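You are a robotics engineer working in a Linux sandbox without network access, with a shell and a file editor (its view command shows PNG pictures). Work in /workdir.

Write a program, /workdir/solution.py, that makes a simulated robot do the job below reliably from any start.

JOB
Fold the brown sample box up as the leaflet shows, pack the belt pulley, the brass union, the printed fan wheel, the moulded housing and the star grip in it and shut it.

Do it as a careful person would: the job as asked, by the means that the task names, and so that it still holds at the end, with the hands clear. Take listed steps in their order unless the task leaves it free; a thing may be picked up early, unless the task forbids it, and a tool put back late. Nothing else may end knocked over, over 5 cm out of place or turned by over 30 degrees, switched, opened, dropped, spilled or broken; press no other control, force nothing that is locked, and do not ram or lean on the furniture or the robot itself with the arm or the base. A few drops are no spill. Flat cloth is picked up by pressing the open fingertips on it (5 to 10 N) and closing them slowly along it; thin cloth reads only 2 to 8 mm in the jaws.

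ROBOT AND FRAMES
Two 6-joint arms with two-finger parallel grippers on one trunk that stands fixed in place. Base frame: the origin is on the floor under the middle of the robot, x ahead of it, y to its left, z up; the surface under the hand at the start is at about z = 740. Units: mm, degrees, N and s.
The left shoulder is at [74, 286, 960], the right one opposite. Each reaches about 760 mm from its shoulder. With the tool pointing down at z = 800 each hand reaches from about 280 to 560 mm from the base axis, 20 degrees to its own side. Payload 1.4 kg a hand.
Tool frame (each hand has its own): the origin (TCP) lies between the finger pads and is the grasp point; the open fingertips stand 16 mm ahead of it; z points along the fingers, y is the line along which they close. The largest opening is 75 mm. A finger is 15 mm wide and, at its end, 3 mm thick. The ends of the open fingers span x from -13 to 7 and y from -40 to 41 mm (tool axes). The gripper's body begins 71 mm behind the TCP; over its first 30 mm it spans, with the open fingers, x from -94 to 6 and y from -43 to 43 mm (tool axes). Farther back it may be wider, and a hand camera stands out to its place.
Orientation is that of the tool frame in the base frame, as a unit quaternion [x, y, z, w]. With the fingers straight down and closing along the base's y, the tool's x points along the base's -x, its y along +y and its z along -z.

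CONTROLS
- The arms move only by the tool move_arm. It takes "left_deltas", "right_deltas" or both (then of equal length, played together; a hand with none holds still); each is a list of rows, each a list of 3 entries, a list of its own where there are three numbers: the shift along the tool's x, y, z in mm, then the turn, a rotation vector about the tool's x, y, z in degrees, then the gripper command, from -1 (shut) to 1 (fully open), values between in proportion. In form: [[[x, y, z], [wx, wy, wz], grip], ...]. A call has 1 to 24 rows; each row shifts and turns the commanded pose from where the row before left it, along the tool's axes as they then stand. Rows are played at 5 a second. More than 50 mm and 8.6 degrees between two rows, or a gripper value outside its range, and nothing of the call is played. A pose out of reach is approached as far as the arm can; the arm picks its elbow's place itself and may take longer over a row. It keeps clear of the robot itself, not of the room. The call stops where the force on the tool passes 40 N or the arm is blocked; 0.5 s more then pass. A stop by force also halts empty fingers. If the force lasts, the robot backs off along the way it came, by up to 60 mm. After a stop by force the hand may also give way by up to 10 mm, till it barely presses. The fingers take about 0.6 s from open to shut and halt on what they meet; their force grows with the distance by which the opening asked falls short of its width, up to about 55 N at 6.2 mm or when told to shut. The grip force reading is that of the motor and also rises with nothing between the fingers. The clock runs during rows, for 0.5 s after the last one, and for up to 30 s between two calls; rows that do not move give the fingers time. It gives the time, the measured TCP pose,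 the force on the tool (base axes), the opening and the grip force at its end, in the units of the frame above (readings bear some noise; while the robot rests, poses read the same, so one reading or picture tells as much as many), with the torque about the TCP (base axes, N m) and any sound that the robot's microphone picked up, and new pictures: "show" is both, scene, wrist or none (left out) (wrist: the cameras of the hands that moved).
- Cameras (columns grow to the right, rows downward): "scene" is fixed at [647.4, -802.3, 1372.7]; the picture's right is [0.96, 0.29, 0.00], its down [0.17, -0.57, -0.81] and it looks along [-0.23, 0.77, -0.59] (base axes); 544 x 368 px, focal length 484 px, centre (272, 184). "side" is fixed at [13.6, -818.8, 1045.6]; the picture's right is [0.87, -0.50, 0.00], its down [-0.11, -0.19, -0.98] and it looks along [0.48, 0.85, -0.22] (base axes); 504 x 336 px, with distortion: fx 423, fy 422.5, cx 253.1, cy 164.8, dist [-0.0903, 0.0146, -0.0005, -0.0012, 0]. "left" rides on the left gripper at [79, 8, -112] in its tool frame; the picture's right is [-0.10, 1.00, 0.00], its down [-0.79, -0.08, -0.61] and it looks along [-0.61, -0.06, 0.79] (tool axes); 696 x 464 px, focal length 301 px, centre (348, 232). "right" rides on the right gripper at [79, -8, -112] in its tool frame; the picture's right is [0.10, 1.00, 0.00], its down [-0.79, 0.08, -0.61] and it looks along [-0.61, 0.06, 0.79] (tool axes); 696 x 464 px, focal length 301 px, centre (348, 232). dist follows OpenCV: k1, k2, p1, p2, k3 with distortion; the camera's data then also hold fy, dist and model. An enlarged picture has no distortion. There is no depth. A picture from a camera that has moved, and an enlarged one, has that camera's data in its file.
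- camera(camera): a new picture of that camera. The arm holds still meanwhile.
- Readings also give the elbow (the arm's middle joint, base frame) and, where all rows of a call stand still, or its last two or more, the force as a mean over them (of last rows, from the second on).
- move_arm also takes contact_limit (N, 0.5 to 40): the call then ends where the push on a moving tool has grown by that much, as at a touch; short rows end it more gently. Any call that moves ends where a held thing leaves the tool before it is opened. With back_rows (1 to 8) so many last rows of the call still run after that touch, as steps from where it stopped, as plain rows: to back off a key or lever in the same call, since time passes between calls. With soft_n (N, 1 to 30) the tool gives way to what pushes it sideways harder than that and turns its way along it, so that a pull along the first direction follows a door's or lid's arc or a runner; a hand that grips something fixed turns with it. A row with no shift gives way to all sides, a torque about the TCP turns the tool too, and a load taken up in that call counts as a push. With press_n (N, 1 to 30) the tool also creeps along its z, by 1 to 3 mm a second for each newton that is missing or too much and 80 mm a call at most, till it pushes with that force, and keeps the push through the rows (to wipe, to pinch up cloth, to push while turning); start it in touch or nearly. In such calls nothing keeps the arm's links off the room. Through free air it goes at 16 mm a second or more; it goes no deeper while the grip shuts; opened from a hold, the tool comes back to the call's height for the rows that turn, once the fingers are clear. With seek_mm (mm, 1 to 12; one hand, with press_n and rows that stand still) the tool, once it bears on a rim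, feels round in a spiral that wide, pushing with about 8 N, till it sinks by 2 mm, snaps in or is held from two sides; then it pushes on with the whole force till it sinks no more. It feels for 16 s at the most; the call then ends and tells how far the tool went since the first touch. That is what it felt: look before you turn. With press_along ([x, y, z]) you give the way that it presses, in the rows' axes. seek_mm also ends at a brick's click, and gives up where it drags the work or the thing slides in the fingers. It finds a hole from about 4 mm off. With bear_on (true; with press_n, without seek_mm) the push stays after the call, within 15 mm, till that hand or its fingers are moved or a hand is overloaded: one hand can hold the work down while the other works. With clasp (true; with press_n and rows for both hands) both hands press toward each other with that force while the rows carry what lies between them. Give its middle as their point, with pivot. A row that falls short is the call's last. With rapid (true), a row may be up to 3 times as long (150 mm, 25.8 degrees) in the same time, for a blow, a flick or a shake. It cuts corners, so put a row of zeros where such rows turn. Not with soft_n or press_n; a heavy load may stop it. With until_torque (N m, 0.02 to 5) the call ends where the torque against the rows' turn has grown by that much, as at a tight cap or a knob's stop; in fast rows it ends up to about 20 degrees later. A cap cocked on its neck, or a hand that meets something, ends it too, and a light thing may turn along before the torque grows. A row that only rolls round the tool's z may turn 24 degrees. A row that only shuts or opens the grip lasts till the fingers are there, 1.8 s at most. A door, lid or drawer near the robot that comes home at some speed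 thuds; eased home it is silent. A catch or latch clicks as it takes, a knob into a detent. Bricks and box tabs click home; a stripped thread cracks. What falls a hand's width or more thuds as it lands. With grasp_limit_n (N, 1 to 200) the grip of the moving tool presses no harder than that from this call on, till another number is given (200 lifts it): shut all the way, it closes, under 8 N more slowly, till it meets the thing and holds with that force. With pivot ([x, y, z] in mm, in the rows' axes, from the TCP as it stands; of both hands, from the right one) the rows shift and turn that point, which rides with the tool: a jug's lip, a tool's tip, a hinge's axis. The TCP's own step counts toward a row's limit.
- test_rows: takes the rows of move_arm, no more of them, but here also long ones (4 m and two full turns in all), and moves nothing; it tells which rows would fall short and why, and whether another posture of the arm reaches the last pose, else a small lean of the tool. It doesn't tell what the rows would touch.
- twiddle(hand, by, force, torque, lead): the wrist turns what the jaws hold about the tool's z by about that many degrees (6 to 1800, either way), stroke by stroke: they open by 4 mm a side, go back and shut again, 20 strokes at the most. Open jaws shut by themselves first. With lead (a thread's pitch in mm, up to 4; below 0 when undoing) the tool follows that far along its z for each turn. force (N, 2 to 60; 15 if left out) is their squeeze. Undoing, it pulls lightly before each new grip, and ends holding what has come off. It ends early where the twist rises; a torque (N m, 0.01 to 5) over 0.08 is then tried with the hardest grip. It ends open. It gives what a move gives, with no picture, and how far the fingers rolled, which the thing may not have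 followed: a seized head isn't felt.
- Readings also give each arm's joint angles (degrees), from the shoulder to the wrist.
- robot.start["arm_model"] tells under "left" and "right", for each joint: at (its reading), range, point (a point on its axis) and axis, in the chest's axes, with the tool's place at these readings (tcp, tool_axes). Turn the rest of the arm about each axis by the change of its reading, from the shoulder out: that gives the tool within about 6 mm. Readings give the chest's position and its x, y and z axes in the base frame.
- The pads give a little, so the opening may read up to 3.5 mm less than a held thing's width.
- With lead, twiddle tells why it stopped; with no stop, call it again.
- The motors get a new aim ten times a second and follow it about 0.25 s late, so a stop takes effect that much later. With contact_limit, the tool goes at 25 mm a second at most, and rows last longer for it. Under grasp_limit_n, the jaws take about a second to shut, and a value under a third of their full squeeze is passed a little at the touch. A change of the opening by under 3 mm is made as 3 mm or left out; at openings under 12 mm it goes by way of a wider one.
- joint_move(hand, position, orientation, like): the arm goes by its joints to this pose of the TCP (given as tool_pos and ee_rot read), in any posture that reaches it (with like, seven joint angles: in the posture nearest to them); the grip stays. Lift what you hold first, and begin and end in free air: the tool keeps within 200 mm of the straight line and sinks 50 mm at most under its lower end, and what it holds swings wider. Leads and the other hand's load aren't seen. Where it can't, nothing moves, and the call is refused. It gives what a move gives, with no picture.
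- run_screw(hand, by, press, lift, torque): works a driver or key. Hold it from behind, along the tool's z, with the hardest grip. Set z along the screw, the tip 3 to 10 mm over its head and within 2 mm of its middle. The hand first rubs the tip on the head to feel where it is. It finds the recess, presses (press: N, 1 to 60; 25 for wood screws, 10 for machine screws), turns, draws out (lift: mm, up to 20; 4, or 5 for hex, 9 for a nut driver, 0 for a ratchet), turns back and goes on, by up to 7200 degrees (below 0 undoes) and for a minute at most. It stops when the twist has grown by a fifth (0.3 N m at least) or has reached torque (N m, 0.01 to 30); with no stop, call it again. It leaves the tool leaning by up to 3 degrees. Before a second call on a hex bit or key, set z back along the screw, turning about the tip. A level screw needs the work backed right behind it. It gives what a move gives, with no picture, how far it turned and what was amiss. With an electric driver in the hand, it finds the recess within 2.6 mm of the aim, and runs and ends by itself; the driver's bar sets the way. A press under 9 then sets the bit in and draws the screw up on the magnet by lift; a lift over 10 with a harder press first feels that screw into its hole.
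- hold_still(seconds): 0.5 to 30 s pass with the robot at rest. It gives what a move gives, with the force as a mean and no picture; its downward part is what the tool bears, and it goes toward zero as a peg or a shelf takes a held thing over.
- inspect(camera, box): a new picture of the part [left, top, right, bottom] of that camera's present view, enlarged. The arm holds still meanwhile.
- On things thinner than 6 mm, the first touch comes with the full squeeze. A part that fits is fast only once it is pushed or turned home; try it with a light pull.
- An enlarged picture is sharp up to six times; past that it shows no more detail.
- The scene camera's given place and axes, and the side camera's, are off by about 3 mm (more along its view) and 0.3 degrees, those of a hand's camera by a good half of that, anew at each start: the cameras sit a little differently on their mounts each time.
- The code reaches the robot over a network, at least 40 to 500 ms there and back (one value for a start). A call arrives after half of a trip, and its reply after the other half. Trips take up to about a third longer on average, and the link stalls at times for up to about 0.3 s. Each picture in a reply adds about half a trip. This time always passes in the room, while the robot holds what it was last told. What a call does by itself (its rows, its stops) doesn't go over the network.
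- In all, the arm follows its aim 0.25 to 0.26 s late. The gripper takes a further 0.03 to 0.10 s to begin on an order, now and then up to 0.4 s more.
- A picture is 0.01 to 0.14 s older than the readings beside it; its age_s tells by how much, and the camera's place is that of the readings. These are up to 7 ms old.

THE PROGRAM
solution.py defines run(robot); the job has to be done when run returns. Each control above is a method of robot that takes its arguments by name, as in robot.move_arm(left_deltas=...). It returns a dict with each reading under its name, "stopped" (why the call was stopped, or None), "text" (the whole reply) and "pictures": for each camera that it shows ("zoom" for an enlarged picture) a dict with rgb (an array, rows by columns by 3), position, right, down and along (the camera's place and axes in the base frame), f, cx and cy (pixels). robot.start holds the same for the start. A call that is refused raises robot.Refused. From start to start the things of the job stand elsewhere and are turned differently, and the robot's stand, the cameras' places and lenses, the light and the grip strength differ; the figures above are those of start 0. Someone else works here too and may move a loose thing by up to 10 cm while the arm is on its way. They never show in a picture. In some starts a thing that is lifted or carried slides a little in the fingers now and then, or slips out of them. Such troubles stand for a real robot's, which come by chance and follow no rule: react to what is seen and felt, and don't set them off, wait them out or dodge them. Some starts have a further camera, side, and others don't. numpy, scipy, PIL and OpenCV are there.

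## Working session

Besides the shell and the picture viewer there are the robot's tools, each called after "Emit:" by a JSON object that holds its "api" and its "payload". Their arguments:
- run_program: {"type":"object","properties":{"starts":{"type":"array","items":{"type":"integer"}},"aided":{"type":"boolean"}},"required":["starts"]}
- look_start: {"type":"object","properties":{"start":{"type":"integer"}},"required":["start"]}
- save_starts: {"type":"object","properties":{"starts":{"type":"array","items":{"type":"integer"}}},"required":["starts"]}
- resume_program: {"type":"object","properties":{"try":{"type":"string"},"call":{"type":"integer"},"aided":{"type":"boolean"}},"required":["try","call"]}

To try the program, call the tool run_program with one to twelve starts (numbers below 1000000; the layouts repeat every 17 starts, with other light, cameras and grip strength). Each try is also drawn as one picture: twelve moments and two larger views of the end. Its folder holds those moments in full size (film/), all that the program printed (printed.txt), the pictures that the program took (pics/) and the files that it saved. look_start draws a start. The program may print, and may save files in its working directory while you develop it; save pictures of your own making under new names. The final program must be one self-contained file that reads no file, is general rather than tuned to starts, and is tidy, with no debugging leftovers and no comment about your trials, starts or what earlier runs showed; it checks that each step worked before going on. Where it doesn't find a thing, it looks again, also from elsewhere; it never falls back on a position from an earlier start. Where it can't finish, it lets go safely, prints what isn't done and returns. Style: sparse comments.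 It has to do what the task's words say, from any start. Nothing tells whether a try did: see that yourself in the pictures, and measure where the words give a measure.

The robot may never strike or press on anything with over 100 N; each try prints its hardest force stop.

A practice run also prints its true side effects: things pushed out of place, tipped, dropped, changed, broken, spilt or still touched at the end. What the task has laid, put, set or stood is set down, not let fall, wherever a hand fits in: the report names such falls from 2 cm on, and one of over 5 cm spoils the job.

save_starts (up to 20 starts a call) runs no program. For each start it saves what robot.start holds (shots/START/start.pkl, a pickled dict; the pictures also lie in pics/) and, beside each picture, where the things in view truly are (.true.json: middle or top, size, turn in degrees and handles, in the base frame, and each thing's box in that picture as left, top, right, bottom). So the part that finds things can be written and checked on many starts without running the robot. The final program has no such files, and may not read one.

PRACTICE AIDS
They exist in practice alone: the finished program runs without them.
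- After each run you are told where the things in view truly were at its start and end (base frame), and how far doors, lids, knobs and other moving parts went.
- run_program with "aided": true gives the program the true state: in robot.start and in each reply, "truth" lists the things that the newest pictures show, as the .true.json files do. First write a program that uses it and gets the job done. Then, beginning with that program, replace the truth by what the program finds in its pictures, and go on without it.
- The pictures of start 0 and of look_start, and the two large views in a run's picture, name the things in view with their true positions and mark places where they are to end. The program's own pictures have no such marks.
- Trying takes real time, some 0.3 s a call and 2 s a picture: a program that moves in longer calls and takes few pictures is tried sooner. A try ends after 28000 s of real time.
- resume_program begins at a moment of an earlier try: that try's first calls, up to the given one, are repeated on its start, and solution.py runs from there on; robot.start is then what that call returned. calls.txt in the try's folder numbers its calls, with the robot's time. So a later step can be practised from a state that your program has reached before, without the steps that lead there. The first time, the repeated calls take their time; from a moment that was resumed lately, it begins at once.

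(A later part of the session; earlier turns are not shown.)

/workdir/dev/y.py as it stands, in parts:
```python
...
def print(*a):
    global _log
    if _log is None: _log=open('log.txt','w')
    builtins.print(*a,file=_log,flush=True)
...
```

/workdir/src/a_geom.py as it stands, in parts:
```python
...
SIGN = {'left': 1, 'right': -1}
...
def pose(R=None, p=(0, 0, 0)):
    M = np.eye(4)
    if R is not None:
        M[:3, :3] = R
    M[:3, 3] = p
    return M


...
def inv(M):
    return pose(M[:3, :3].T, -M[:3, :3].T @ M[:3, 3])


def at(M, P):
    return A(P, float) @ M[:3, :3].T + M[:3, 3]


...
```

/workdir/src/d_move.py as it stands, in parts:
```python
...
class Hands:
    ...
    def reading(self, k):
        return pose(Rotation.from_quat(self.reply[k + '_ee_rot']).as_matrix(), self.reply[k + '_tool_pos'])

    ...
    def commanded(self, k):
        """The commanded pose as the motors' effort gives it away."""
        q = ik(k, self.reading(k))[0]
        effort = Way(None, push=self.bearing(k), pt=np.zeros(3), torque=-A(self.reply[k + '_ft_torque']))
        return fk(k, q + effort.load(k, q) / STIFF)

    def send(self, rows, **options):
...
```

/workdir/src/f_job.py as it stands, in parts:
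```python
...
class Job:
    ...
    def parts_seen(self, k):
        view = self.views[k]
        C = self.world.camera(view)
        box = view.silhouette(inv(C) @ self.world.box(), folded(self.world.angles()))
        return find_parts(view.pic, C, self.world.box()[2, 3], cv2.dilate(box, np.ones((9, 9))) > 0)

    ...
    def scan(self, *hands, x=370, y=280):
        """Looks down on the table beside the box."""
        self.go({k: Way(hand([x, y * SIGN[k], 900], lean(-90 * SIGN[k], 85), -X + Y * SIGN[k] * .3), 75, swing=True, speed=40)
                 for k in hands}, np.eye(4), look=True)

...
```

```bash
cd /workdir && sed -n 260,600p src/f_job.py
```

```text
    def roll_front(self):
        k, o = 'left', 'right'
        R = facing(lean(-90, 81), Y)

        def rear(u, z, push=(0, 0), width=0, **more):
            """The finger on the box's side, with its tip at u, z."""
            return tip_at(R, A([u, 50, z]), width, [push[0], 0, push[1]], A([0, width / 2 * np.sign(R[0, 1]), 16]), **more)

        def edge(a, force=1.8, gap=0, **more):
            push = A([cos(8), sin(8)]) * force / sin(a + 8)
            return rear(-73.5 - gap - 98 * cos(a), 98 * sin(a) - np.interp(a, [40, 90], [12, 22]), push, **more)

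        def over(b):
            n = A([cos(b), -sin(b)])
            u, z = A([-69, 46.9]) + 33 * A([sin(b), cos(b)]) - 2 * n
            return rear(u, z, 6 * n + [.8, 0], max(0, min(u + 80, b)), speed=6)

        def hook(a, force=0, clear=0, **more):
            width = np.interp(a, [40, 70], [75, 30])
            return tip_at(R, A([-69.5 - clear - 95 * cos(a), np.interp(a, [30, 70], [20, 45]), 95 * sin(a) - 9]), width, A([cos(15), 0, sin(15)]) * force / sin(a + 15),
                          A([0, -width / 2 * np.sign(R[0, 1]), 16]), **more)

        def side(angle, width=0, out=0, push=(0, 0, 0), **more):
            F = self.flap('right side', angle)
            return Way(hand(at(F, [14 + out, 0, 0]) + X * 18, -F[:3, 0], -X), width, push, **more)
        lean_out = self.world.angle('right side')
        hold = [side(lean_out, 30, 60), side(lean_out, 30, speed=12), side(lean_out), side(lean_out), side(lean_out, push=[-1, 0, -12])]
        self.travel({o: hold[0], k: rear(-85, 110, width=75)}, look=True)
        start = self.world.angle('front')
        self.go({o: hold[1:], k: [hook(start, 0, 7).shifted(Z * 30)]})
        rep(self, 'held', o, names=['front', 'right side', 'right front ear'])  #D
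        self.go({k: hook(start, 0, 7, speed=12)})
        self.go({k: [hook(start, 1.5, speed=5)] + [hook(a, 1.9, speed=8) for a in np.linspace(start + 8, 82, 6)]})
        rep(self, 'hooked', k, names=['front', 'top'])  #D
        self.go({k: [hook(60, speed=15), hook(40, speed=15), hook(40, 0, 5).shifted(Z * 25), edge(40, 0, 8).shifted(Z * 25)]}, rest=1)
        rep(self, 'let go', k, names=['front', 'top'])  #D
        self.go({k: [edge(40, 0, 8, speed=12), edge(40, 1, speed=5)] + [edge(a, speed=8) for a in np.linspace(50, 90, 5)]})
        self.go({o: side(90, push=[-1, 0, -12], speed=8)})
        names = ['front', 'top', 'inner', 'left front ear', 'left side', 'right front ear', 'right side']  #D
        rep(self, 'up', k, names=names)  #D
        for b in (30, 60, 90):
            self.go({k: [over(b - 15), over(b)]})
            rep(self, f'b{b}', k, names=names, zoom=([-60, 0, 40], 220))  #D
        self.go({k: [rear(-38, 38, [.5, -7], 40, speed=5), rear(-39, 28, [0, -6], 34, speed=5)]})
        rep(self, 'z28', k, names=names, zoom=([-60, 0, 40], 220))  #D
        self.go({k: rear(-41, 14, [0, -4], 30, speed=5)})
        rep(self, 'z14', k, names=names, zoom=([-60, 0, 40], 220))  #D
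        self.go({k: [rear(-71 + w, 14, [0, -2], w, speed=3) for w in (20, 10)] + [tip_at(R, A([-65.6, 50, 14]))]}, rest=2)
        rep(self, 'shut', k, names=names, zoom=([-60, 0, 40], 220))  #D
        self.go({k: [tip_at(R, A([-65.6, 50, z]), 40) for z in (14, 14, 14, 70)]})
        self.go({o: [side(90), side(90, 30), side(90, 30), side(90, 30, 60)]})
        for name, angle in (('front', 89.6), ('top', 78), ('inner', 101)):
            self.world.expect(name, angle, 1)
        for name in ('left side', 'right side', 'left front ear', 'right front ear'):
            self.world.expect(name, 89.3, .7)
        self.world.loosen(6, 4)

    def overlook(self, *hands, u=0):
        self.world.loosen(4, 2)
        self.travel({k: tip_at(facing(lean(-90 * SIGN[k], 78), [-1, .6 * SIGN[k], 0]), [u + 25, 105 * SIGN[k], 100], 75)
                     for k in hands or SIGN}, look=True)

    def seat_tabs(self):
        self.overlook()
        k, R = 'left', inward('left', 72)
        for v in (5, 45, -25):
            spot = A([-65.5, v, 51])
            self.travel({k: tip_at(R, spot + Z * 12), 'right': tip_at(inward('right', 75), [20, -150, 100], 75)})
            self.go({k: [tip_at(R, spot, push=-Z * f, speed=6) for f in (0, 8, 20)]}, rest=2)
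            rep(self, 'seat', k, names=['front', 'top', 'inner'])  #D
            self.go({k: [tip_at(R, spot, speed=8), tip_at(R, spot + Z * 12, speed=6), tip_at(R, spot + Z * 30)]})
            if self.hands.clicks >= 2:
                break
        self.world.expect('top', 85, 2)
        self.world.expect('inner', 94, 2)

    def clasp(self, k, width=0, out=0, push=(0, 0, 0), **more):
        """A grip on the double front wall, the hand leaning out to its side."""
        R = facing(lean(-90 * SIGN[k], 48), Y * SIGN[k])
        return tip_at(R, A([-65.6, 54 * SIGN[k], 28 + out]), width, push, **more)

    def take_hold(self, k, others={}):
        self.travel({k: self.clasp(k, 40, 42), **others})
        self.go({k: [self.clasp(k, 40, speed=15), self.clasp(k), self.clasp(k), self.clasp(k, push=(0, 0, -10))]})

    def let_go(self, k):
        self.go({k: [self.clasp(k), self.clasp(k, 36), self.clasp(k, 36), self.clasp(k, 36, 45)]})

    def squeeze_ear(self, k):
        """Folds a back ear flat against its side wall, so that it springs back to square."""
        s, name = SIGN[k], f'{k} back ear'

        def jaws(u, inner, outer=99, z=24, drag=0, **more):
            return tip_at(inward(k, 90), [u + 5, s * (inner + outer) / 2, z], outer - inner, (-drag, 0, 0), **more)
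        self.travel({k: jaws(98, 55, z=65)})
        self.go({k: [jaws(98, 55, speed=15), jaws(66, 55, drag=.5, speed=8), jaws(42, 56, 96, drag=1, speed=8),
                     jaws(32, 66, 93, drag=1, speed=5), jaws(30, 82.7, 92.7, drag=.5)]}, rest=2)
        rep(self, 'ear flat', k, names=[name], zoom=([50, s * 70, 20], 160))  #D
        self.go({k: [jaws(32, 66, 95), jaws(45, 55, speed=10), jaws(76, 55, speed=10), jaws(76, 55, z=70)]})
        self.world.expect(name, 90, 2)
        rep(self, 'ear rest', k, names=[name])  #D

    def sides(self):
        """The hand that is nearer to the box, and the other one."""
        return ('left', 'right') if self.middle > 5 else ('right', 'left')

    def square_ears(self):
        k, o = self.sides()

        def beside(k):
            return {k: tip_at(inward(k, 80), [30, 125 * SIGN[k], 95], 75)}
        self.take_hold(k, beside(o))
        B = self.world.box()
        goal = pose(None, (340, *B[1:3, 3]))
        self.go({k: [self.clasp(k), self.clasp(k, speed=12).moved(inv(B) @ goal)]}, rest=1)
        self.world.place(goal)
        self.overlook(o, u=20)
        self.go({k: self.clasp(k, push=(0, 0, -10))})
        self.squeeze_ear(o)
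        self.let_go(k)
        self.take_hold(o, beside(k))
        self.overlook(k, u=20)
        self.squeeze_ear(k)

    def raise_back(self):
        k, o = self.sides()
        s = SIGN[k]
        self.overlook(k, u=60)
        R = facing(lean(-55 * s, 38), lean(-145 * s, 0))

        def behind(back, lid=0, force=0, gap=0, tilt=0, r=22, **more):
            F = about(Y, -tilt, [-70, 0, 0]) @ flap_frame(f'{k} wing', {**self.world.angles(), 'back': back, 'lid': lid, f'{k} wing': 0})
            M, pt = touching(R, F, r, 0, 38.4, apart=gap)
            return Way(M, 0, F[:3, 2] * force, pt, **more)
        under = behind(0, gap=15, tilt=20)
        self.travel({k: under.shifted([-10, 45 * s, 30])})
        self.go({o: self.clasp(o, speed=6).moved(about(Y, -20, [-70, 0, 0]))})
        self.go({k: [under.shifted([-10, 45 * s, 5], speed=12), under.but(speed=12)]})
        rep(self, 'under', k, names=['back', 'lid'], zoom=([120, 0, 40], 300))  #D
        self.go({o: [self.clasp(o, speed=6), self.clasp(o, push=(1, 0, -10))], k: behind(38, force=1.3, speed=8)})
        self.go({k: [behind(a, 7, 1.4, speed=12) for a in (55, 70, 82, 90)] + [behind(90, 24, 2.4, speed=8)]}, rest=1)
        rep(self, 'back up', k, names=['back', 'lid', 'right back ear', 'left back ear'], zoom=([80, 0, 80], 300))  #D
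        self.go({k: [behind(75, 8, speed=15), behind(42, 2, speed=15), behind(42, 2, gap=10), behind(42, 2, gap=10).shifted([0, 45 * s, 20])]})
        self.world.expect('back', 42, 4)
        self.world.expect('lid', 2, 2)
        rep(self, 'rest', k, names=['back', 'lid', 'right wing'], zoom=([120, 0, 90], 220))  #D

    def fold_tuck(self):
        k, o = self.sides()
        self.overlook(k, u=90)

        def grip(angle, width=0, r=18, lift=0, **more):
            F = self.flap('tuck', angle)
            return Way(hand(at(F, [r, 0, lift]) + Y * 50 * SIGN[k], -F[:3, 0] * cos(52) - Y * sin(52) * SIGN[k], -Y * SIGN[k]), width, **more)
        self.travel({k: grip(40, 60, 55, -17)}, ceiling=150)
        self.go({k: [grip(40, 60, 18, -17, speed=12), grip(40, 30, 18, -9), grip(40)]}, rest=2)
        rep(self, 'pinched', k, names=['tuck', 'back', 'lid'], zoom=([120, 0, 90], 260))  #D
        self.go({k: [grip(a, speed=20) for a in (60, 80, 105, 130)]}, rest=1)
        rep(self, 'turned', k, names=['tuck', 'back', 'lid'], zoom=([120, 0, 90], 260))  #D
        self.go({k: [grip(100, speed=20), grip(70, speed=20), grip(70, 30), grip(70, 30), grip(70, 30, 55)]})
        self.world.expect('tuck', 69, 4)
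        self.world.expect('back', self.world.angle('back'), 3)
        self.let_go(o)

    def fold_wings(self):
        """Bends both wings up, rocks the lid on to the table and lays them flat, so that they spring back to square."""
        self.overlook(u=90)
        raised = folded(self.world.angles())['lid']

        def spoke(k, angle):
            return A([0, SIGN[k] * cos(angle), sin(angle)])

        def tool(k, angle):
            return facing(X * sin(10) - spoke(k, angle) * cos(10), -X)

        def grip(k, angle, width=0, r=18, lift=0, **more):
            p = A([188, 86 * SIGN[k], HALF_CARD]) + r * spoke(k, angle) + lift * spoke(k, angle + 90)
            return tip_at(tool(k, angle), p, width, **more)

        def push(k, angle, force, dip=72, width=22, **more):
            normal = spoke(k, angle + 90)
            p = A([188, 86 * SIGN[k], HALF_CARD]) + 29 * spoke(k, angle) - HALF_CARD * normal
            return tip_at(tool(k, dip), p, width, normal * force, A([0, width / 2 * SIGN[k], 16]), **more)

        def both(down, way, *args, **more):
            D = blend(raised, np.eye(4), down, CREASES['back'][1])
            return {k: way(k, *args, **more).seen_from(D) for k in SIGN}
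        names = ['left wing', 'right wing', 'back', 'lid', 'tuck']  #D
        self.travel(both(0, grip, 40, 60, 58, -17), ceiling=110)
        self.go(legs(both(0, grip, 40, 60, 18, -17, speed=12), both(0, grip, 40, 30, 18, -9), both(0, grip, 40)), rest=2)
        rep(self, 'pinched', 'left', names=names, zoom=([120, 0, 60], 260))  #D
        self.go(legs(*[both(t, grip, 40 + 40 * t, speed=15) for t in (.25, .5, .75, 1)]), rest=1)
        rep(self, 'rocked', 'left', names=names, zoom=([120, 0, 60], 260))  #D
        for k, hold in (('left', grip('right', 80, speed=8)), ('right', push('left', 174, 0))):
            s = SIGN[k]
            self.go({OTHER[k]: hold.but(push=(0, 2.5 * s, -16)), k: push(k, 66, 2, 68, 14, speed=4)})
            self.track(*[{k: push(k, a, 5.8, speed=5)} for a in (80, 100, 120, 140)])
            self.go({k: [push(k, 158, 5.8, speed=5), push(k, 174, 12, speed=5)], OTHER[k]: hold.but(push=(0, s, -12))}, rest=2)
            rep(self, 'flat', k, names=names, zoom=([120, 0, 60], 260))  #D
        self.go(legs(*[both(1, push, a, f, speed=8) for a, f in ((160, 3), (130, 1.5), (105, .5), (90, 0))], both(1, grip, 80, 22, 22, 4), both(1, grip, 80, 0, 22)), rest=2)
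        self.go(legs(*[both(t, grip, 80, 0, 22, speed=15) for t in (.66, .33, 0)]), rest=1)
        rep(self, 'rocked back', 'left', names=names, zoom=([120, 0, 60], 260))  #D
        self.go(legs(*[both(0, push, a, f, speed=5) for a, f in ((80, 0), (80, 0), (95, .5), (95, .5), (75, 0))], both(0, grip, 80, 24, 62, 2)))
        for k in SIGN:
            self.world.expect(f'{k} wing', 91, 4)
        self.overlook(u=70)
        rep(self, 'rest', names=names, zoom=([120, 0, 60], 260))  #D

    def grasp(self, k, part, others):
        """The way to take a part across a narrow side, with room for the fingers and the arm."""
        options = []
        for azimuth in range(0, 360, 5):
            R = facing(-Z, lean(azimuth, 0))
            flat = part @ R[:2, :2]
            centre = R[:2, :2] @ (flat.min(0) + flat.max(0)) / 2
            width = np.ptp(flat[:, 1])
            way = tip_at(R, A([*centre, self.world.box()[2, 3] + 3.5]), min(75, width + 20))
            fingers = at(way.M, [[x, s * (way.width / 2 + 3), 16] for x in (5, -8, -20) for s in (1, -1)])[:, :2]
            clear = min([12] + [-cv2.pointPolygonTest(p, tuple(f), True) for p in others for f in fingers])
            cost = width + abs(ik(k, way.M)[0][5] - 40) / 40 - clear - 3 * min(room(k, way.M) - 8, 0)
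            options.append((cost - min(at(way.M, HULL)[:, 0].min() - 185, 0), way))
        return min(options, key=lambda option: option[0])[1]

    def pick(self, k, part, others):
        """True if the hand has come up with the part."""
        for _ in range(3):
            way = self.grasp(k, part, others)
            self.travel({k: way.shifted(Z * 62, width=75)}, frame=np.eye(4), ceiling=70, look=True)
            seen = sorted(self.parts_seen(k), key=lambda p: np.linalg.norm(p.mean(0) - part.mean(0)))
            if not seen or not self.within_reach(k, seen[0]):
                return False
            moved, part, others = np.linalg.norm(seen[0].mean(0) - part.mean(0)), seen[0], seen[1:]
            if moved < 25:
                break
        way = self.grasp(k, part, others)
        self.go({k: [way.shifted(Z * 30), way.but(speed=10)]}, np.eye(4), rest=1)
        self.hands.squeeze(k, 25)
        rep(self, f'took {I(part.mean(0))} {way.width - 20:.0f}', k)  #D
        self.go({k: way.shifted(Z * 60, width=0, speed=20)}, np.eye(4), carrying=True)
        return self.hands.reply[k + '_width'] > 10

    def within_reach(self, k, part):
        return part[:, 0].mean() > 180 and room(k, hand([*part.mean(0), 750], -Z, -X)) > 0

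    def put(self, k):
        u, v = max(self.spots, key=lambda spot: spot[1] * SIGN[k])
        R = facing(-Z, Y * SIGN[k])
        way = tip_at(R, A([u, v, 6.3]), 0)
        self.travel({k: way.shifted(Z * 58)}, ceiling=66, look=True, carrying=True)
        width = self.hands.reply[k + '_width']
        self.go({k: [way.shifted(Z * 50), way.shifted(Z * 12, speed=12), way.but(speed=5, push=-2 * Z)]}, rest=2, carrying=True)
        rep(self, 'put', k)  #D
        way = way.but(width=width + 9)
        self.go({k: [way.but(push=-2 * Z), way.but(push=-2 * Z), way.but(push=-2 * Z), way, way.shifted(Z * 20, speed=10), way.shifted(Z * 62)]})
        self.spots.remove((u, v))

    def pack(self):
        self.scan(*SIGN)
        for k in SIGN:
            for _ in range(6):
                seen = self.parts_seen(k)
                mine = [p for p in seen if self.within_reach(k, p) and (p[:, 1].mean() - self.middle) * SIGN[k] > 0]
                print('parts', *[I(p.mean(0)) + ',' for p in seen])  #D
                if not mine:
                    break
                if self.pick(k, mine[0], [p for p in seen if p is not mine[0]]):
                    self.put(k)
                self.scan(k)
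        self.hands.limit = 200

    def shut(self):
        """One hand holds the tray; the other, astride the lid, swings it over and guides the tuck in."""
        k, o = self.sides()
        s = SIGN[k]
        self.overlook(u=70)

        def astride(back, lid, force=0, gap=0, **more):
            azimuth, dip, roll, r, v = (np.interp(back + lid, [40, 100, 112, 150], values) for values in (
                [68, 90, 90, 90], [28, 52, 52, 52], [40, 0, 0, -12], [100, 94, 94, 97], [58, 58, 58, -52]))
            z = lean(-s * azimuth, dip)
            R = facing(z, s * np.cross(lean(0, roll), z))
            F = flap_frame('lid', {**self.world.angles(), 'back': back, 'lid': lid})
            M, pt = touching(R, F, r, v * np.sign(F[1, 1]) * s, 127.5, 87.5, gap, 37.5 * np.sign(R[0, 1]))
            return Way(M, 75, F[:3, 2] * force, pt, **more)

        def shoehorn(u, z, roll, back, down):
            """The front pad's lower corner at u, z, while the rear finger bears on the lid."""
            R = facing(-Y * s * cos(52) - rot(Y, -roll) @ Z * sin(52), Y * s)
            corner = A([4, -37.5 * np.sign(R[0, 1]), 15])
            return tip_at(R, A([u, -52 * s, z]), 75, (back, 0, -down), corner, torque=Y * .075 * down, speed=4)

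        def hold(push=(0, 0, 0), up=0):
            return tip_at(facing(lean(100 * s, 28), -X), A([-30, -s * (87.5 + up / 2), 47 + up]), 0, push, speed=8)
        start = astride(self.world.angle('back'), self.world.angle('lid'), gap=10)
        names = ['back', 'lid', 'tuck', 'left wing', 'right wing']  #D
        self.travel({k: start.shifted([-15, 45 * s, 15]), o: hold(up=20)}, ceiling=130)
        self.go({k: start.but(speed=12), o: [hold(), hold((1.5, 0, -14))]})
        rep(self, 'astride', o, names=names)  #D
        self.go({k: [astride(a, 5, 1.3, speed=12) for a in (50, 65, 80, 90)] + [astride(90, 22, 2.2, speed=10)]})
        rep(self, 'upright', o, names=names)  #D
        self.go({k: [astride(90, a, 1.7, speed=10) for a in (35, 48, 60, 64)], o: hold((.5, .7 * s, -14))})
        rep(self, 'l64', o, names=names, zoom=([0, 0, 70], 260))  #D

        def pads():
            corner = shoehorn(0, 0, 0, 0, 0).pt
            return at(self.here(k).M, [corner, corner * [1, -1, 1]])
        self.go({k: shoehorn(-84, 77, 12, 0, 2), o: hold((0, 0, -16))})
        for back in (.4, 1.3, 2.2, 3.1):
            self.go({k: shoehorn(-53, 65, 12, back, 2.5)}, rest=1)
            rep(self, f'push {back} {I(pads().ravel())}', k, names=names, zoom=([-20, 0, 60], 220))  #D
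            if pads()[0, 0] > -56:
                break
        self.go({k: [shoehorn(-54, 58, 13, back - 2, 3.5), shoehorn(-53, 44, 13, -1.8, 5)]}, rest=1)
        rep(self, f'down {I(pads().ravel())}', k, names=names, zoom=([-20, 0, 60], 220))  #D
        self.go({k: shoehorn(-65, 46, 10, -3.5, 3.5)}, rest=1)
        rep(self, f'forth {I(pads().ravel())}', k, names=names, zoom=([-20, 0, 60], 220))  #D
        self.go({k: [shoehorn(-68, 57, 0, -3, 3.5), shoehorn(-85, 60, -2, -2, 2.5)]}, rest=1)
        rep(self, f'off {I(pads().ravel())}', k, names=names, zoom=([-20, 0, 60], 220))  #D
        self.go({o: [hold(), hold(up=30), hold(up=70)], k: [shoehorn(-85, 63, -2, -1, 1), shoehorn(-88, 82, -2, 0, 0)]})
        rep(self, 'up', k, names=names, zoom=([-20, 0, 60], 220))  #D
        R, spot = facing(lean(-90 * s, 65), Y * s), A([-52, 0, 50])
        self.go({k: [tip_at(R, spot + Z * up, 26, -Z * f, speed=v) for up, f, v in ((35, 0, 15), (0, 3, 5), (0, 10, 4))]}, rest=2)
        rep(self, 'pressed', k, names=names, zoom=([-20, 0, 60], 220))  #D
        self.go({k: [tip_at(R, spot + Z * up, 26, speed=v) for up, v in ((2, 5), (14, 5), (60, 30))]})
        rep(self, 'free', k, names=names, zoom=([-20, 0, 60], 220))  #D

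    def steps(self):
        return [('calibrate', self.calibrate), ('straighten', self.straighten),
                ('tip left', lambda: self.tip_by_edge('right')), ('left side', lambda: self.sweep_side('left')),
                ('tip right', lambda: self.tip_by_wall('left', 'right side', self.hold('right', 20, -116))),
                ('right side', lambda: self.sweep_side('right')),
                ('left ears', lambda: self.fold_ears('left')), ('right ears', lambda: self.fold_ears('right')),
                ('tip front', self.tip_front), ('front', self.roll_front), ('tabs', self.seat_tabs),
                ('back ears', self.square_ears), ('back', self.raise_back), ('tuck', self.fold_tuck), ('wings', self.fold_wings),
                ('pack', self.pack), ('shut', self.shut)]
```

```bash
cd /workdir && cat dev/y.py dev/b dev/fake.py dev/lg
```

```text
import pickle,builtins,base64,zlib,traceback
np.set_printoptions(precision=1,suppress=True,linewidth=220)
_log=None;VIEWS=[];I=lambda v:' '.join(f'{x:.0f}' for x in v);DRY=False;FEED=True;ZOOM=True
def print(*a):
    global _log
    if _log is None: _log=open('log.txt','w')
    builtins.print(*a,file=_log,flush=True)
class Spy:
    def __init__(s,robot,n=0): s.r=robot;s.start=robot.start;s.Refused=robot.Refused;s.n=n;s.ang={};s.B=None;s.tilt=(0,0);s.things={};s.take(robot.start)
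    def take(s,r):
        s.t=r.get('clock',0)
        for t in r.get('truth') or []:
            if 'now' in t: s.ang[t['name'][17:].replace('lid wing','wing').replace('wall top','top').replace(' wall','').replace('lid flap','tuck')]=(t['now'],s.n)
            elif t['name']=='brown sample box': s.B=pose(rot(Z,t['yaw']+90),[*t['centre'][:2],740]);s.tilt=(t['tilt'],t['centre'][2])
            s.things[t['name']]=t
        if r.get('stopped'): print('STOP',s.n,r['stopped'][:150])
        for l in r.get('text','').split('\n'):
            if 'truth' in l[:8]: continue
            if ('short' in l or 'clear of' in l) and not r.get('stopped'): print('SHORT',s.n,l[:200])
            if l.startswith('heard'): print('SOUND',s.n,l[:120])
    def __getattr__(s,name):
        def f(**k):
            r=getattr(s.r,name)(**k);s.n+=1;s.take(r);return r
        return f
    def a(s,*names): return [(s.ang[n][0] if s.ang[n][1]==s.n else f'({s.ang[n][0]})') if n in s.ang else '?' for n in names]
def audit(j,plan):
    for k,v in plan.items():
        w=min(v,key=lambda w:room(k,w.M))
        if room(k,w.M)<1: print('LIMIT',j.robot.n,k,I(ik(k,w.M)[0]),round(ik(k,w.M)[1]))
    n=max(map(len,plan.values()));worst={}
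    F=folded(j.world.angles());B=j.world.box();rim=at(B,np.einsum('nij,nj->ni',A([F[f] for f in FLAPS])[RIM_FLAP],np.c_[RIM,np.ones(len(RIM))])[:,:3])
    def low(k,v): worst[k]=min(worst.get(k,99),v)
    for i in range(n):
        M={k:plan[k][min(i,len(plan[k])-1)].M if k in plan else LAST.get(k,j.hands.where(k)) for k in SIGN}
        low('hands',gap(M['left'],M['right']))
        for k in plan:
            P=at(M[k],HULL);ax=at(M[k],[[-44,0,z] for z in range(-115,-240,-15)])
            low('beam '+k,np.hypot(np.maximum(P[:,0]-140,0),np.maximum(abs(P[:,2]-868)-22,0)).min()-28)
            low('table '+k,P[:,2].min()-745);low('box '+k,cdist(P[:-8],rim).min())
    LAST.update({k:v[-1].M for k,v in plan.items()})
    for k,v in worst.items():
        if v<(15 if k=='hands' else 18 if 'table' in k else 8): print('CLASH',j.robot.n,k,round(v))
LAST={}
SYNC=[]
def spy_sent(h):
    if not DRY: SYNC.append([apart(h.commanded(k),h.sent[k]) for k in SIGN]+[h.robot.n])
def spy_look(j,v):
    s=j.robot;w=j.world
    VIEWS.append(dict(n=s.n,k=v.k,pic=v.pic,tool=j.hands.reading(v.k),q=v.q,x=w.x.copy(),P=w.P.copy(),play=dict(w.play),ang=dict(s.ang),B=s.B,tilt=s.tilt,width=j.hands.reply[v.k+'_width']))
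    if FEED:
        for n,(a,i) in s.ang.items():
            if i>=s.n-1 and abs(a-w.angle(n))>1.5: w.expect(n,a,2)
    return at(inv(w.box())@j.hands.where(v.k),TIP)
def spy_looked(j,v,b,g):
    d=at(inv(j.world.box())@j.hands.where(v.k),TIP)-b
    if j.robot.n>6 and (abs(d).max()>6 or g[0].sum()<30 or g[1].sum()>8): print('  look',j.robot.n,v.k,g.sum(1),d)
def zoom(j,P,size,cam='side'):
    pics=j.pics;cam=cam if cam in pics else 'scene';c=pics[cam];C=hand(c['position'],c['along'],c['right'],(0,0,0));Pc=at(inv(C)@j.world.box(),P);m=project(c,Pc);h=size/2*c['f']/Pc[2];H,W=c['size']
    j.robot.inspect(camera=cam,box=[int(x) for x in (max(0,m[0]-h*W/H),max(0,m[1]-h),min(W,m[0]+h*W/H),min(H,m[1]+h))])
def rep(j,tag,k=None,pt=TIP,names=(),**kw):
    if 'zoom' in kw and ZOOM: zoom(j,*kw['zoom'])
    s=j.robot;B=j.world.box();D=inv(B)@s.B if s.B is not None else np.eye(4)
    print(s.n,tag,*(['|',I(at(inv(B)@j.hands.where(k),pt)),'| F',I(B[:3,:3].T@j.hands.bearing(k)),'w',round(j.hands.reply[k+'_width'])] if k else []),'| dB',I([*D[:2,3],turn_of(D)[2],s.tilt[0]]),'|',*s.a(*names))
def snapshot(j):
    return dict(n=j.robot.n,spy={k:getattr(j.robot,k) for k in('ang','B','things')},world=vars(j.world),hands={k:v for k,v in vars(j.hands).items() if k not in('robot','world','reply')},job={k:v for k,v in vars(j).items() if k not in('robot','world','hands','views')})
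RESUME=None;UNTIL=None
def run(robot):
    st=pickle.loads(zlib.decompress(base64.b64decode(RESUME[1]))) if RESUME else None
    spy=Spy(robot,st['n'] if st else 0)
    if st:
        spy.ang={**st['spy']['ang'],**spy.ang};spy.things={**st['spy']['things'],**spy.things};spy.B=st['spy']['B'] if spy.B is None else spy.B
    j=Job(spy)
    if st: j.world.play=dict.fromkeys(FLAPS,2);vars(j.world).update(st['world']);vars(j.hands).update(st['hands']);vars(j).update(st['job'])
    else: j.pics={n:{**{k:v for k,v in c.items() if k!='rgb'},'size':c['rgb'].shape[:2]} for n,c in robot.start['pictures'].items()}
    steps=j.steps();names=[n for n,_ in steps];marks={}
    try:
        for i,(n,f) in enumerate(steps):
            if st and i<names.index(RESUME[0]): continue
            marks[n]=pickle.dumps(snapshot(j));print('#',n,spy.n,round(spy.t));f()
            if n==UNTIL: break
    except Exception: print(traceback.format_exc()[-700:])
    if SYNC: S=A(SYNC);print('sync median',np.median(S[:,:2],0),'90%',np.percentile(S[:,:2],90,axis=0),'last',np.median(S[-8:,:2],0))
    marks['end']=pickle.dumps(snapshot(j));pickle.dump(marks,open('marks.pkl','wb'));pickle.dump(VIEWS,open('views.pkl','wb'))
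#!/usr/bin/env python3
"""dev/b [until=STEP] [from=RUN:MARK[:STEP]] [NAME=value ...]  builds a dev solution.py"""
import sys,glob,pickle,zlib,base64,ast
s=''.join(open(f).read() for f in sorted(glob.glob('/workdir/src/[a-y]*.py')))+open('/workdir/dev/y.py').read()
for a in sys.argv[1:]:
    k,v=a.split('=',1)
    if k=='until': s+=f'UNTIL={v!r}\n'
    elif k=='from':
        r,m,*st=v.split(':');d=sorted(glob.glob(f'/workdir/runs/{r}*'))[-1];b=pickle.load(open(d+'/marks.pkl','rb'))[m]
        s+=f'RESUME=({(st or [m])[0]!r},{base64.b64encode(zlib.compress(b)).decode()!r})\n';print('resume',d.split('/')[-1],'call',pickle.loads(b)['n'])
    elif k=='add': s+=open(v).read()
    else: s+=f'{k}={v}\n'
ast.parse(s);open('/workdir/solution.py','w').write(s)
"""dry run of solution.py against a trivial robot: catches typos and joint limits. args: layouts"""
import sys,pickle,json,glob,numpy as np,os
from scipy.spatial.transform import Rotation as Ro
os.makedirs('/workdir/tmp/dry',exist_ok=True);src=open('/workdir/solution.py').read();os.chdir('/workdir/tmp/dry')
for n in map(int,sys.argv[1:]):
    st=pickle.load(open(f'/workdir/shots/{n}/start.pkl','rb'));tr=[t for f in glob.glob(f'/workdir/shots/{n}/pics/*.true.json') for t in json.load(open(f))['things']]
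    G={};exec(src,G);G['FEED']=False;G['DRY']=True
    class R:
        Refused=RuntimeError
        def __init__(s): s.start=dict(st,truth=tr);s.r=dict(st);s.t=0
        def move_arm(s,**k):
            r=dict(s.r,stopped=None,text='')
            for h in('left','right'):
                M=G['pose'](Ro.from_quat(r[h+'_ee_rot']).as_matrix(),r[h+'_tool_pos'])
                for d,w,g in k.get(h+'_deltas',[]): M=M@G['twist'](np.r_[d,w]);r[h+"_width"]=max((g+1)*37.5,30*(k.get("grasp_limit_n",200)<100))
                r[h+'_tool_pos']=M[:3,3];r[h+'_ee_rot']=Ro.from_matrix(M[:3,:3]).as_quat()
            s.t+=.7+.2*max(len(k.get(h+'_deltas',[])) for h in('left','right'));r['clock']=s.t;s.r=r;return r
        def __getattr__(s,n): return lambda **k:s.r
    G['World'].update=lambda s,v:np.array([[50]*len(G['FLAPS']),[0]*len(G['FLAPS'])]);G['World'].fit_mount=lambda s,v:None
    G['Hands'].joints=lambda s,k:s.aim[k]+G['sag'](k,s.aim[k])
    G["Job"].parts_seen=lambda s,k:[np.array([[x+a,y+b] for a,b in((-19,-14),(19,-14),(19,14),(-19,14))],np.float32) for x,y in [t["centre"][:2] for t in {t["name"]:t for t in tr if "box" not in t["name"] and "centre" in t}.values()]][:len(s.spots)]
    r=R();G['run'](r);print('layout',n,'sim time',round(r.t));step='';tb=False;seen=set()
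    for l in open('log.txt'):
        if l[0]=='#': step=l[2:].rsplit(' ',2)[0]
        tb=tb or 'Traceback' in l or 'File "' in l
        if tb or (step not in os.environ.get('SKIP','').split(',') and ('LIMIT' in l or 'CLASH' in l) and (step,l[:5],l.split()[2]) not in seen): print('  ',step,l.rstrip()[:160]);seen.add((step,l[:5],(l.split()+['']*3)[2]))
#!/bin/bash
cd /workdir; date; d=$(ls -d runs/* | tail -${1:-1}); for x in $d; do echo == $x; cat $x/log.txt $x/printed.txt; done
```

```bash
cd /workdir && cat > dev/p4.py <<'EOF'
def probe(j):
    h=j.hands
    def st(tag):
        print(tag,round(j.robot.t,1),*[f'{k} lag {at(inv(h.sent[k]),h.reading(k)[:3,3])} est {h.commanded(k)[:3,3]-h.sent[k][:3,3]}' for k in SIGN])
    def jm(k):
        M=h.sent[k]
        try:
            h.reply=j.robot.joint_move(hand=k,position=M[:3,3].tolist(),orientation=Rotation.from_matrix(M[:3,:3]).as_quat().tolist(),like=list(h.reply[k+'_joint angles']))
            print(h.reply['text'][:150].replace('\n',' / '))
        except j.robot.Refused as e: print('refused',e)
    for x,y in ((280,270),(400,290),(470,260),(300,400)):
        j.scan(*SIGN,x=x,y=y);st('scan')
        print(*[I(p.mean(0))+',' for k in SIGN for p in j.parts_seen(k)])
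    for k in SIGN: jm(k);st('jm')
    h.send({k:[(h.sent[k],75)]*3 for k in SIGN});st('still')
    print(list(h.reply))
    M=h.sent['left'].copy()
    h.send({'left':[(pose(None,[45*i,0,0])@M,75) for i in range(1,10)]+[(pose(None,[45*i,0,0])@M,75) for i in range(8,-1,-1)]});st('short')
    print([l[:600] for l in h.reply['text'].split('\n') if 'short' in l])
    jm('left');st('jm')
    h.send({k:[(h.sent[k],75)]*3 for k in SIGN});st('still')
Job.pack=probe
EOF
dev/b "from=048_start13:shut:pack" until=pack add=dev/p4.py FEED=False
```

```text
resume 048_start13 call 169
```

Emit:
{"api": "resume_program", "payload": {"try": "048_start13", "call": 169, "aided": true}}

```text
start 13: the program ran to its end; ended at 469 s after 10 calls; force stops 0; side effects: none; picture: runs/054_start13/film.png
truly, at the start (base frame, mm): brown sample box middle [404.0, -59.0, 741.0], turned -89.0 degrees; belt pulley middle [320.0, 217.0, 748.0], turned -58.0 degrees; brown sample box inside top [406.0, -59.0, 743.0], turned -89.0 degrees; brass union middle [452.0, 261.0, 749.0], turned -21.0 degrees; printed fan wheel middle [285.0, -249.0, 749.0], turned -98.0 degrees; moulded housing middle [430.0, -262.0, 748.0], turned 105.0 degrees; star grip middle [356.0, -331.0, 749.0], turned -88.0 degrees; brown sample box right front ear middle [313.0, -175.0, 741.0], turned to -0.0 degrees (shut 90.0, open 0.0); brown sample box right side middle [407.0, -173.0, 741.0], turned to 0.0 degrees (shut 90.0, open 0.0); brown sample box left front ear middle [307.0, 53.0, 741.0], turned to -0.0 degrees (shut 90.0, open 0.0); brown sample box front wall middle [312.0, -61.0, 741.0], turned to -0.0 degrees (shut 90.0, open 0.0); brown sample box wall top middle [286.0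, -62.0, 741.0], turned to -0.0 degrees (shut 90.0, open 0.0); brown sample box inner wall middle [261.0, -62.0, 741.0], turned to 0.0 degrees (shut 90.0, open 0.0); brown sample box right back ear middle [498.0, -170.0, 741.0], turned to 0.0 degrees (shut 90.0, open 0.0); brown sample box left side middle [401.0, 55.0, 741.0], turned to 0.0 degrees (shut 90.0, open 0.0); brown sample box back wall middle [496.0, -56.0, 741.0], turned to -0.0 degrees (shut 90.0, open 0.0)
truly, at the end (base frame, mm): brown sample box middle [345.0, 2.0, 741.0], turned -92.0 degrees; belt pulley middle [320.0, 217.0, 748.0], turned -58.0 degrees; brown sample box inside top [347.0, 2.0, 743.0], turned -92.0 degrees; brass union middle [452.0, 261.0, 749.0], turned -21.0 degrees; printed fan wheel middle [285.0, -249.0, 749.0], turned -98.0 degrees; moulded housing middle [430.0, -262.0, 748.0], turned 105.0 degrees; star grip middle [356.0, -331.0, 749.0], turned -88.0 degrees; brown sample box left side middle [349.0, 93.0, 764.0], turned to 90.8 degrees (shut 90.0, open 0.0); brown sample box right side middle [342.0, -90.0, 764.0], turned to 89.9 degrees (shut 90.0, open 0.0); brown sample box left front ear middle [282.0, 67.0, 764.0], turned to 89.6 degrees (shut 90.0, open 0.0); brown sample box right front ear middle [277.0, -59.0, 764.0], turned to 89.6 degrees (shut 90.0, open 0.0); brown sample box right lid wing middle [488.0, -88.0, 824.0], turned to 97.9 degrees (shut 90.0, open 0.0); brown sample box left lid wing middle [494.0, 80.0, 824.0], turned to 100.9 degrees (shut 90.0, open 0.0); brown sample box left back ear middle [413.0, 65.0, 764.0], turned to 90.7 degrees (shut 90.0, open 0.0); brown sample box right back ear middle [409.0, -67.0, 764.0], turned to 90.0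 degrees (shut 90.0, open 0.0); brown sample box wall top middle [279.0, 4.0, 787.0], turned to 84.1 degrees (shut 90.0, open 0.0)
truly, parts that move: brown sample box right front ear turns from 90 (shut) to 0 (open) degrees: -0 at the start, -0 to 89.6 on the way, 89.6 at the end; brown sample box right side turns from 90 (shut) to 0 (open) degrees: 0 at the start, 0 to 89.9 on the way, 89.9 at the end; brown sample box left front ear turns from 90 (shut) to 0 (open) degrees: -0 at the start, -0 to 89.6 on the way, 89.6 at the end; brown sample box front wall turns from 90 (shut) to 0 (open) degrees: -0 at the start, -0 to -0 on the way, -0 at the end; brown sample box wall top turns from 90 (shut) to 0 (open) degrees: -0 at the start, -0 to 84.1 on the way, 84.1 at the end; brown sample box inner wall turns from 90 (shut) to 0 (open) degrees: 0 at the start, 0 to 94.9 on the way, 94.9 at the end; brown sample box right back ear turns from 90 (shut) to 0 (open) degrees: 0 at the start, 0 to 90 on the way, 90 at the end; brown sample box left side turns from 90 (shut) to 0 (open) degrees: 0 at the start, 0 to 90.8 on the way, 90.8 at the end
```

```bash
cd /workdir && dev/lg | cut -c1-700
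```

```text
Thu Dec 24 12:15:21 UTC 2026
== runs/054_start13
# pack 169 448
  look 170 left [204  20] [0.9 0.4 0.3]
  look 170 right [208  11] [-0.8  0.7  0.1]
scan 450.8 left lag [ 0.9 -3.4  2.6] est [-15.9   1.4  -2.6] right lag [-1.2  3.8  2.3] est [-15.7  -1.2  -1.6]
428 -261, 280 -239, 311 219, 443 269, 311 221, 430 -260, 355 -325, 276 -251,
  look 171 left [192  18] [ 5.4 -1.  -0.1]
  look 171 right [164   9] [ 3.3  1.1 -0.3]
scan 454.0 left lag [-5.2 -4.9  1.3] est [19.2 -0.4 -1.1] right lag [-1.  3. -0.] est [10.1  2.8  2.6]
424 -262, 444 266, 443 265, 424 -256,
scan 456.9 left lag [-1.3 -2.5 -0.8] est [21.8 -3.9  3.9] right lag [ 0.9 -0.7 -2.4] est [24.7  0.6  5.6]
444 266, 425 -258,
scan 459.9 left lag [1.1 0.2 1.4] est [-9.6 -3.5 -2.8] right lag [0.7 1.8 3.6] est [-7.9  2.1 -3.3]
424 -262, 446 263, 310 221, 446 270, 355 -328, 281 -252,
clock: 461.4 / left_tool_pos: [308.1, 402.6, 914.8] / left_ee_rot: [0.153, 0.988, -0.034, 0.019] / left_ft_force: [1.0, 0.4, -0.5] / left_ft_torque: [0.0, 0.0
jm 461.4 left lag [ 1.  -0.2  1.3] est [-6.1 -2.4 -0.6] right lag [0.7 1.8 3.6] est [-2.   1.2 -4.4]
clock: 462.3 / left_tool_pos: [308.1, 402.6, 914.8] / left_ee_rot: [0.153, 0.988, -0.034, 0.019] / left_ft_force: [1.2, 0.7, 0.1] / left_ft_torque: [-0.01, 0.
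jm 462.3 left lag [ 1.  -0.2  1.3] est [-8.8 -3.9 -1.5] right lag [0.4 0.5 1.9] est [-7.1 -3.6 -1.4]
still 463.6 left lag [ 1.  -0.2  1.3] est [-5.8 -3.1 -2.1] right lag [0.2 0.8 1.7] est [-1.4  0.3 -1.5]
['stopped', 'text', 'clock', 'left_tool_pos', 'left_ee_rot', 'left_ft_force', 'left_mean force', 'left_ft_torque', 'left_width', 'left_grip_force', 'left_joint angles', 'left_elbow', 'right_tool_pos', 'right_ee_rot', 'right_ft_force', 'right_mean force', 'right_ft_torque', 'right_width', 'right_grip_force', 'right_joint angles', 'right_elbow', "left joints allow a turn about the tool's z of", "right joints allow a turn about the tool's z of", 'chest position', 'chest axes', 'truth', 'pictures']
SHORT 177 left hand out of reach, approached as far as the arm can: row 5 (row 5: joint 4 at its end (1 is at the shoulder); short by 29.0 mm and 0.0 degrees)
short 465.4 left lag [-190.5   61.7    8.1] est [261.5  14.   22. ] right lag [0.2 0.7 1.7] est [-1.8  0.3  0.8]
['left hand out of reach, approached as far as the arm can: row 5 (row 5: joint 4 at its end (1 is at the shoulder); short by 29.0 mm and 0.0 degrees)']
clock: 467.1 / left_tool_pos: [308.6, 401.3, 915.0] / left_ee_rot: [0.152, 0.988, -0.034, 0.017] / left_ft_force: [4.1, 1.1, 1.0] / left_ft_torque: [-0.03, 0.
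jm 467.1 left lag [ 0.1 -1.3  1.3] est [-26.7  -9.5  -1.1] right lag [0.1 0.7 1.6] est [ 1.2 -0.4 -1. ]
still 468.5 left lag [ 0.4 -1.5  1.3] est [-6.7 -4.7 -1.6] right lag [0.1 0.6 1.6] est [ 5.8 -3.2 -0.3]
sync median [16.2  8.9] 90% [118.6  19.6] last [16.2  8.9]
```

```bash
cd /workdir && ls runs/053_start13/pics | grep -v json | tr '\n' ' ' | cut -c1-900; cat dev/sheet.py; python3 dev/sheet.py runs/053_start13 left,right -8: 4 2>&1 | tail -2
```

```text
217_zoom.png 218_left.png 218_right.png 219_left.png 224_left.png 228_left.png 229_left.png 235_left.png 238_left.png 239_right.png 245_right.png 248_right.png 249_right.png 253_right.png 257_right.png 258_left.png 258_right.png 264_zoom.png 267_zoom.png 269_zoom.png 271_zoom.png 273_zoom.png 275_zoom.png 277_zoom.png 279_zoom.png 
import sys,glob,cv2,numpy as np,os
run=sorted(glob.glob('/workdir/runs/'+(sys.argv[1] if sys.argv[1]!='.' else '')+'*'))[-1];pat=sys.argv[2];sel=sys.argv[3] if len(sys.argv)>3 else ':';cols=int(sys.argv[4]) if len(sys.argv)>4 else 4
f=sorted(glob.glob(run+'/film/*.png')) if pat=='film' else sorted([x for p in pat.split(',') for x in glob.glob(run+'/pics/*'+p+'*.png')],key=lambda x:int(os.path.basename(x).split('_')[0]))
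if sel.startswith('n'): 
    a,b=[int(x) for x in sel[1:].split('-')];f=[x for x in f if a<=int(os.path.basename(x).split('_')[0])<=b]
else: f=eval('f['+sel+']') if ':' in sel else [f[int(i)] for i in sel.split(',')]
w=min(696,1600//cols);h=w*2//3;ims=[]
for x in f:
    im=cv2.resize(cv2.imread(x),(w,h),interpolation=cv2.INTER_AREA);cv2.putText(im,os.path.basename(x)[:-4],(3,15),0,.5,(0,0,255),1);ims.append(im)
while len(ims)%cols: ims.append(ims[0]*0)
cv2.imwrite('/workdir/tmp/a.png',np.vstack([np.hstack(ims[i:i+cols]) for i in range(0,len(ims),cols)]));print(run,len(f))
        ~~~~~~~~~~~~~~~~~~~~~~~~~~~~~~~~~~~~~~~~~~~~~~~~~~~~~~~~~~~~~~~~~~~~~~~~~~~~~~~~~^^^^
IndexError: list index out of range
```

```bash
cd /workdir && python3 dev/sheet.py 053_start13 left,right n235-258 4
```

```text
/workdir/runs/053_start13 10
```

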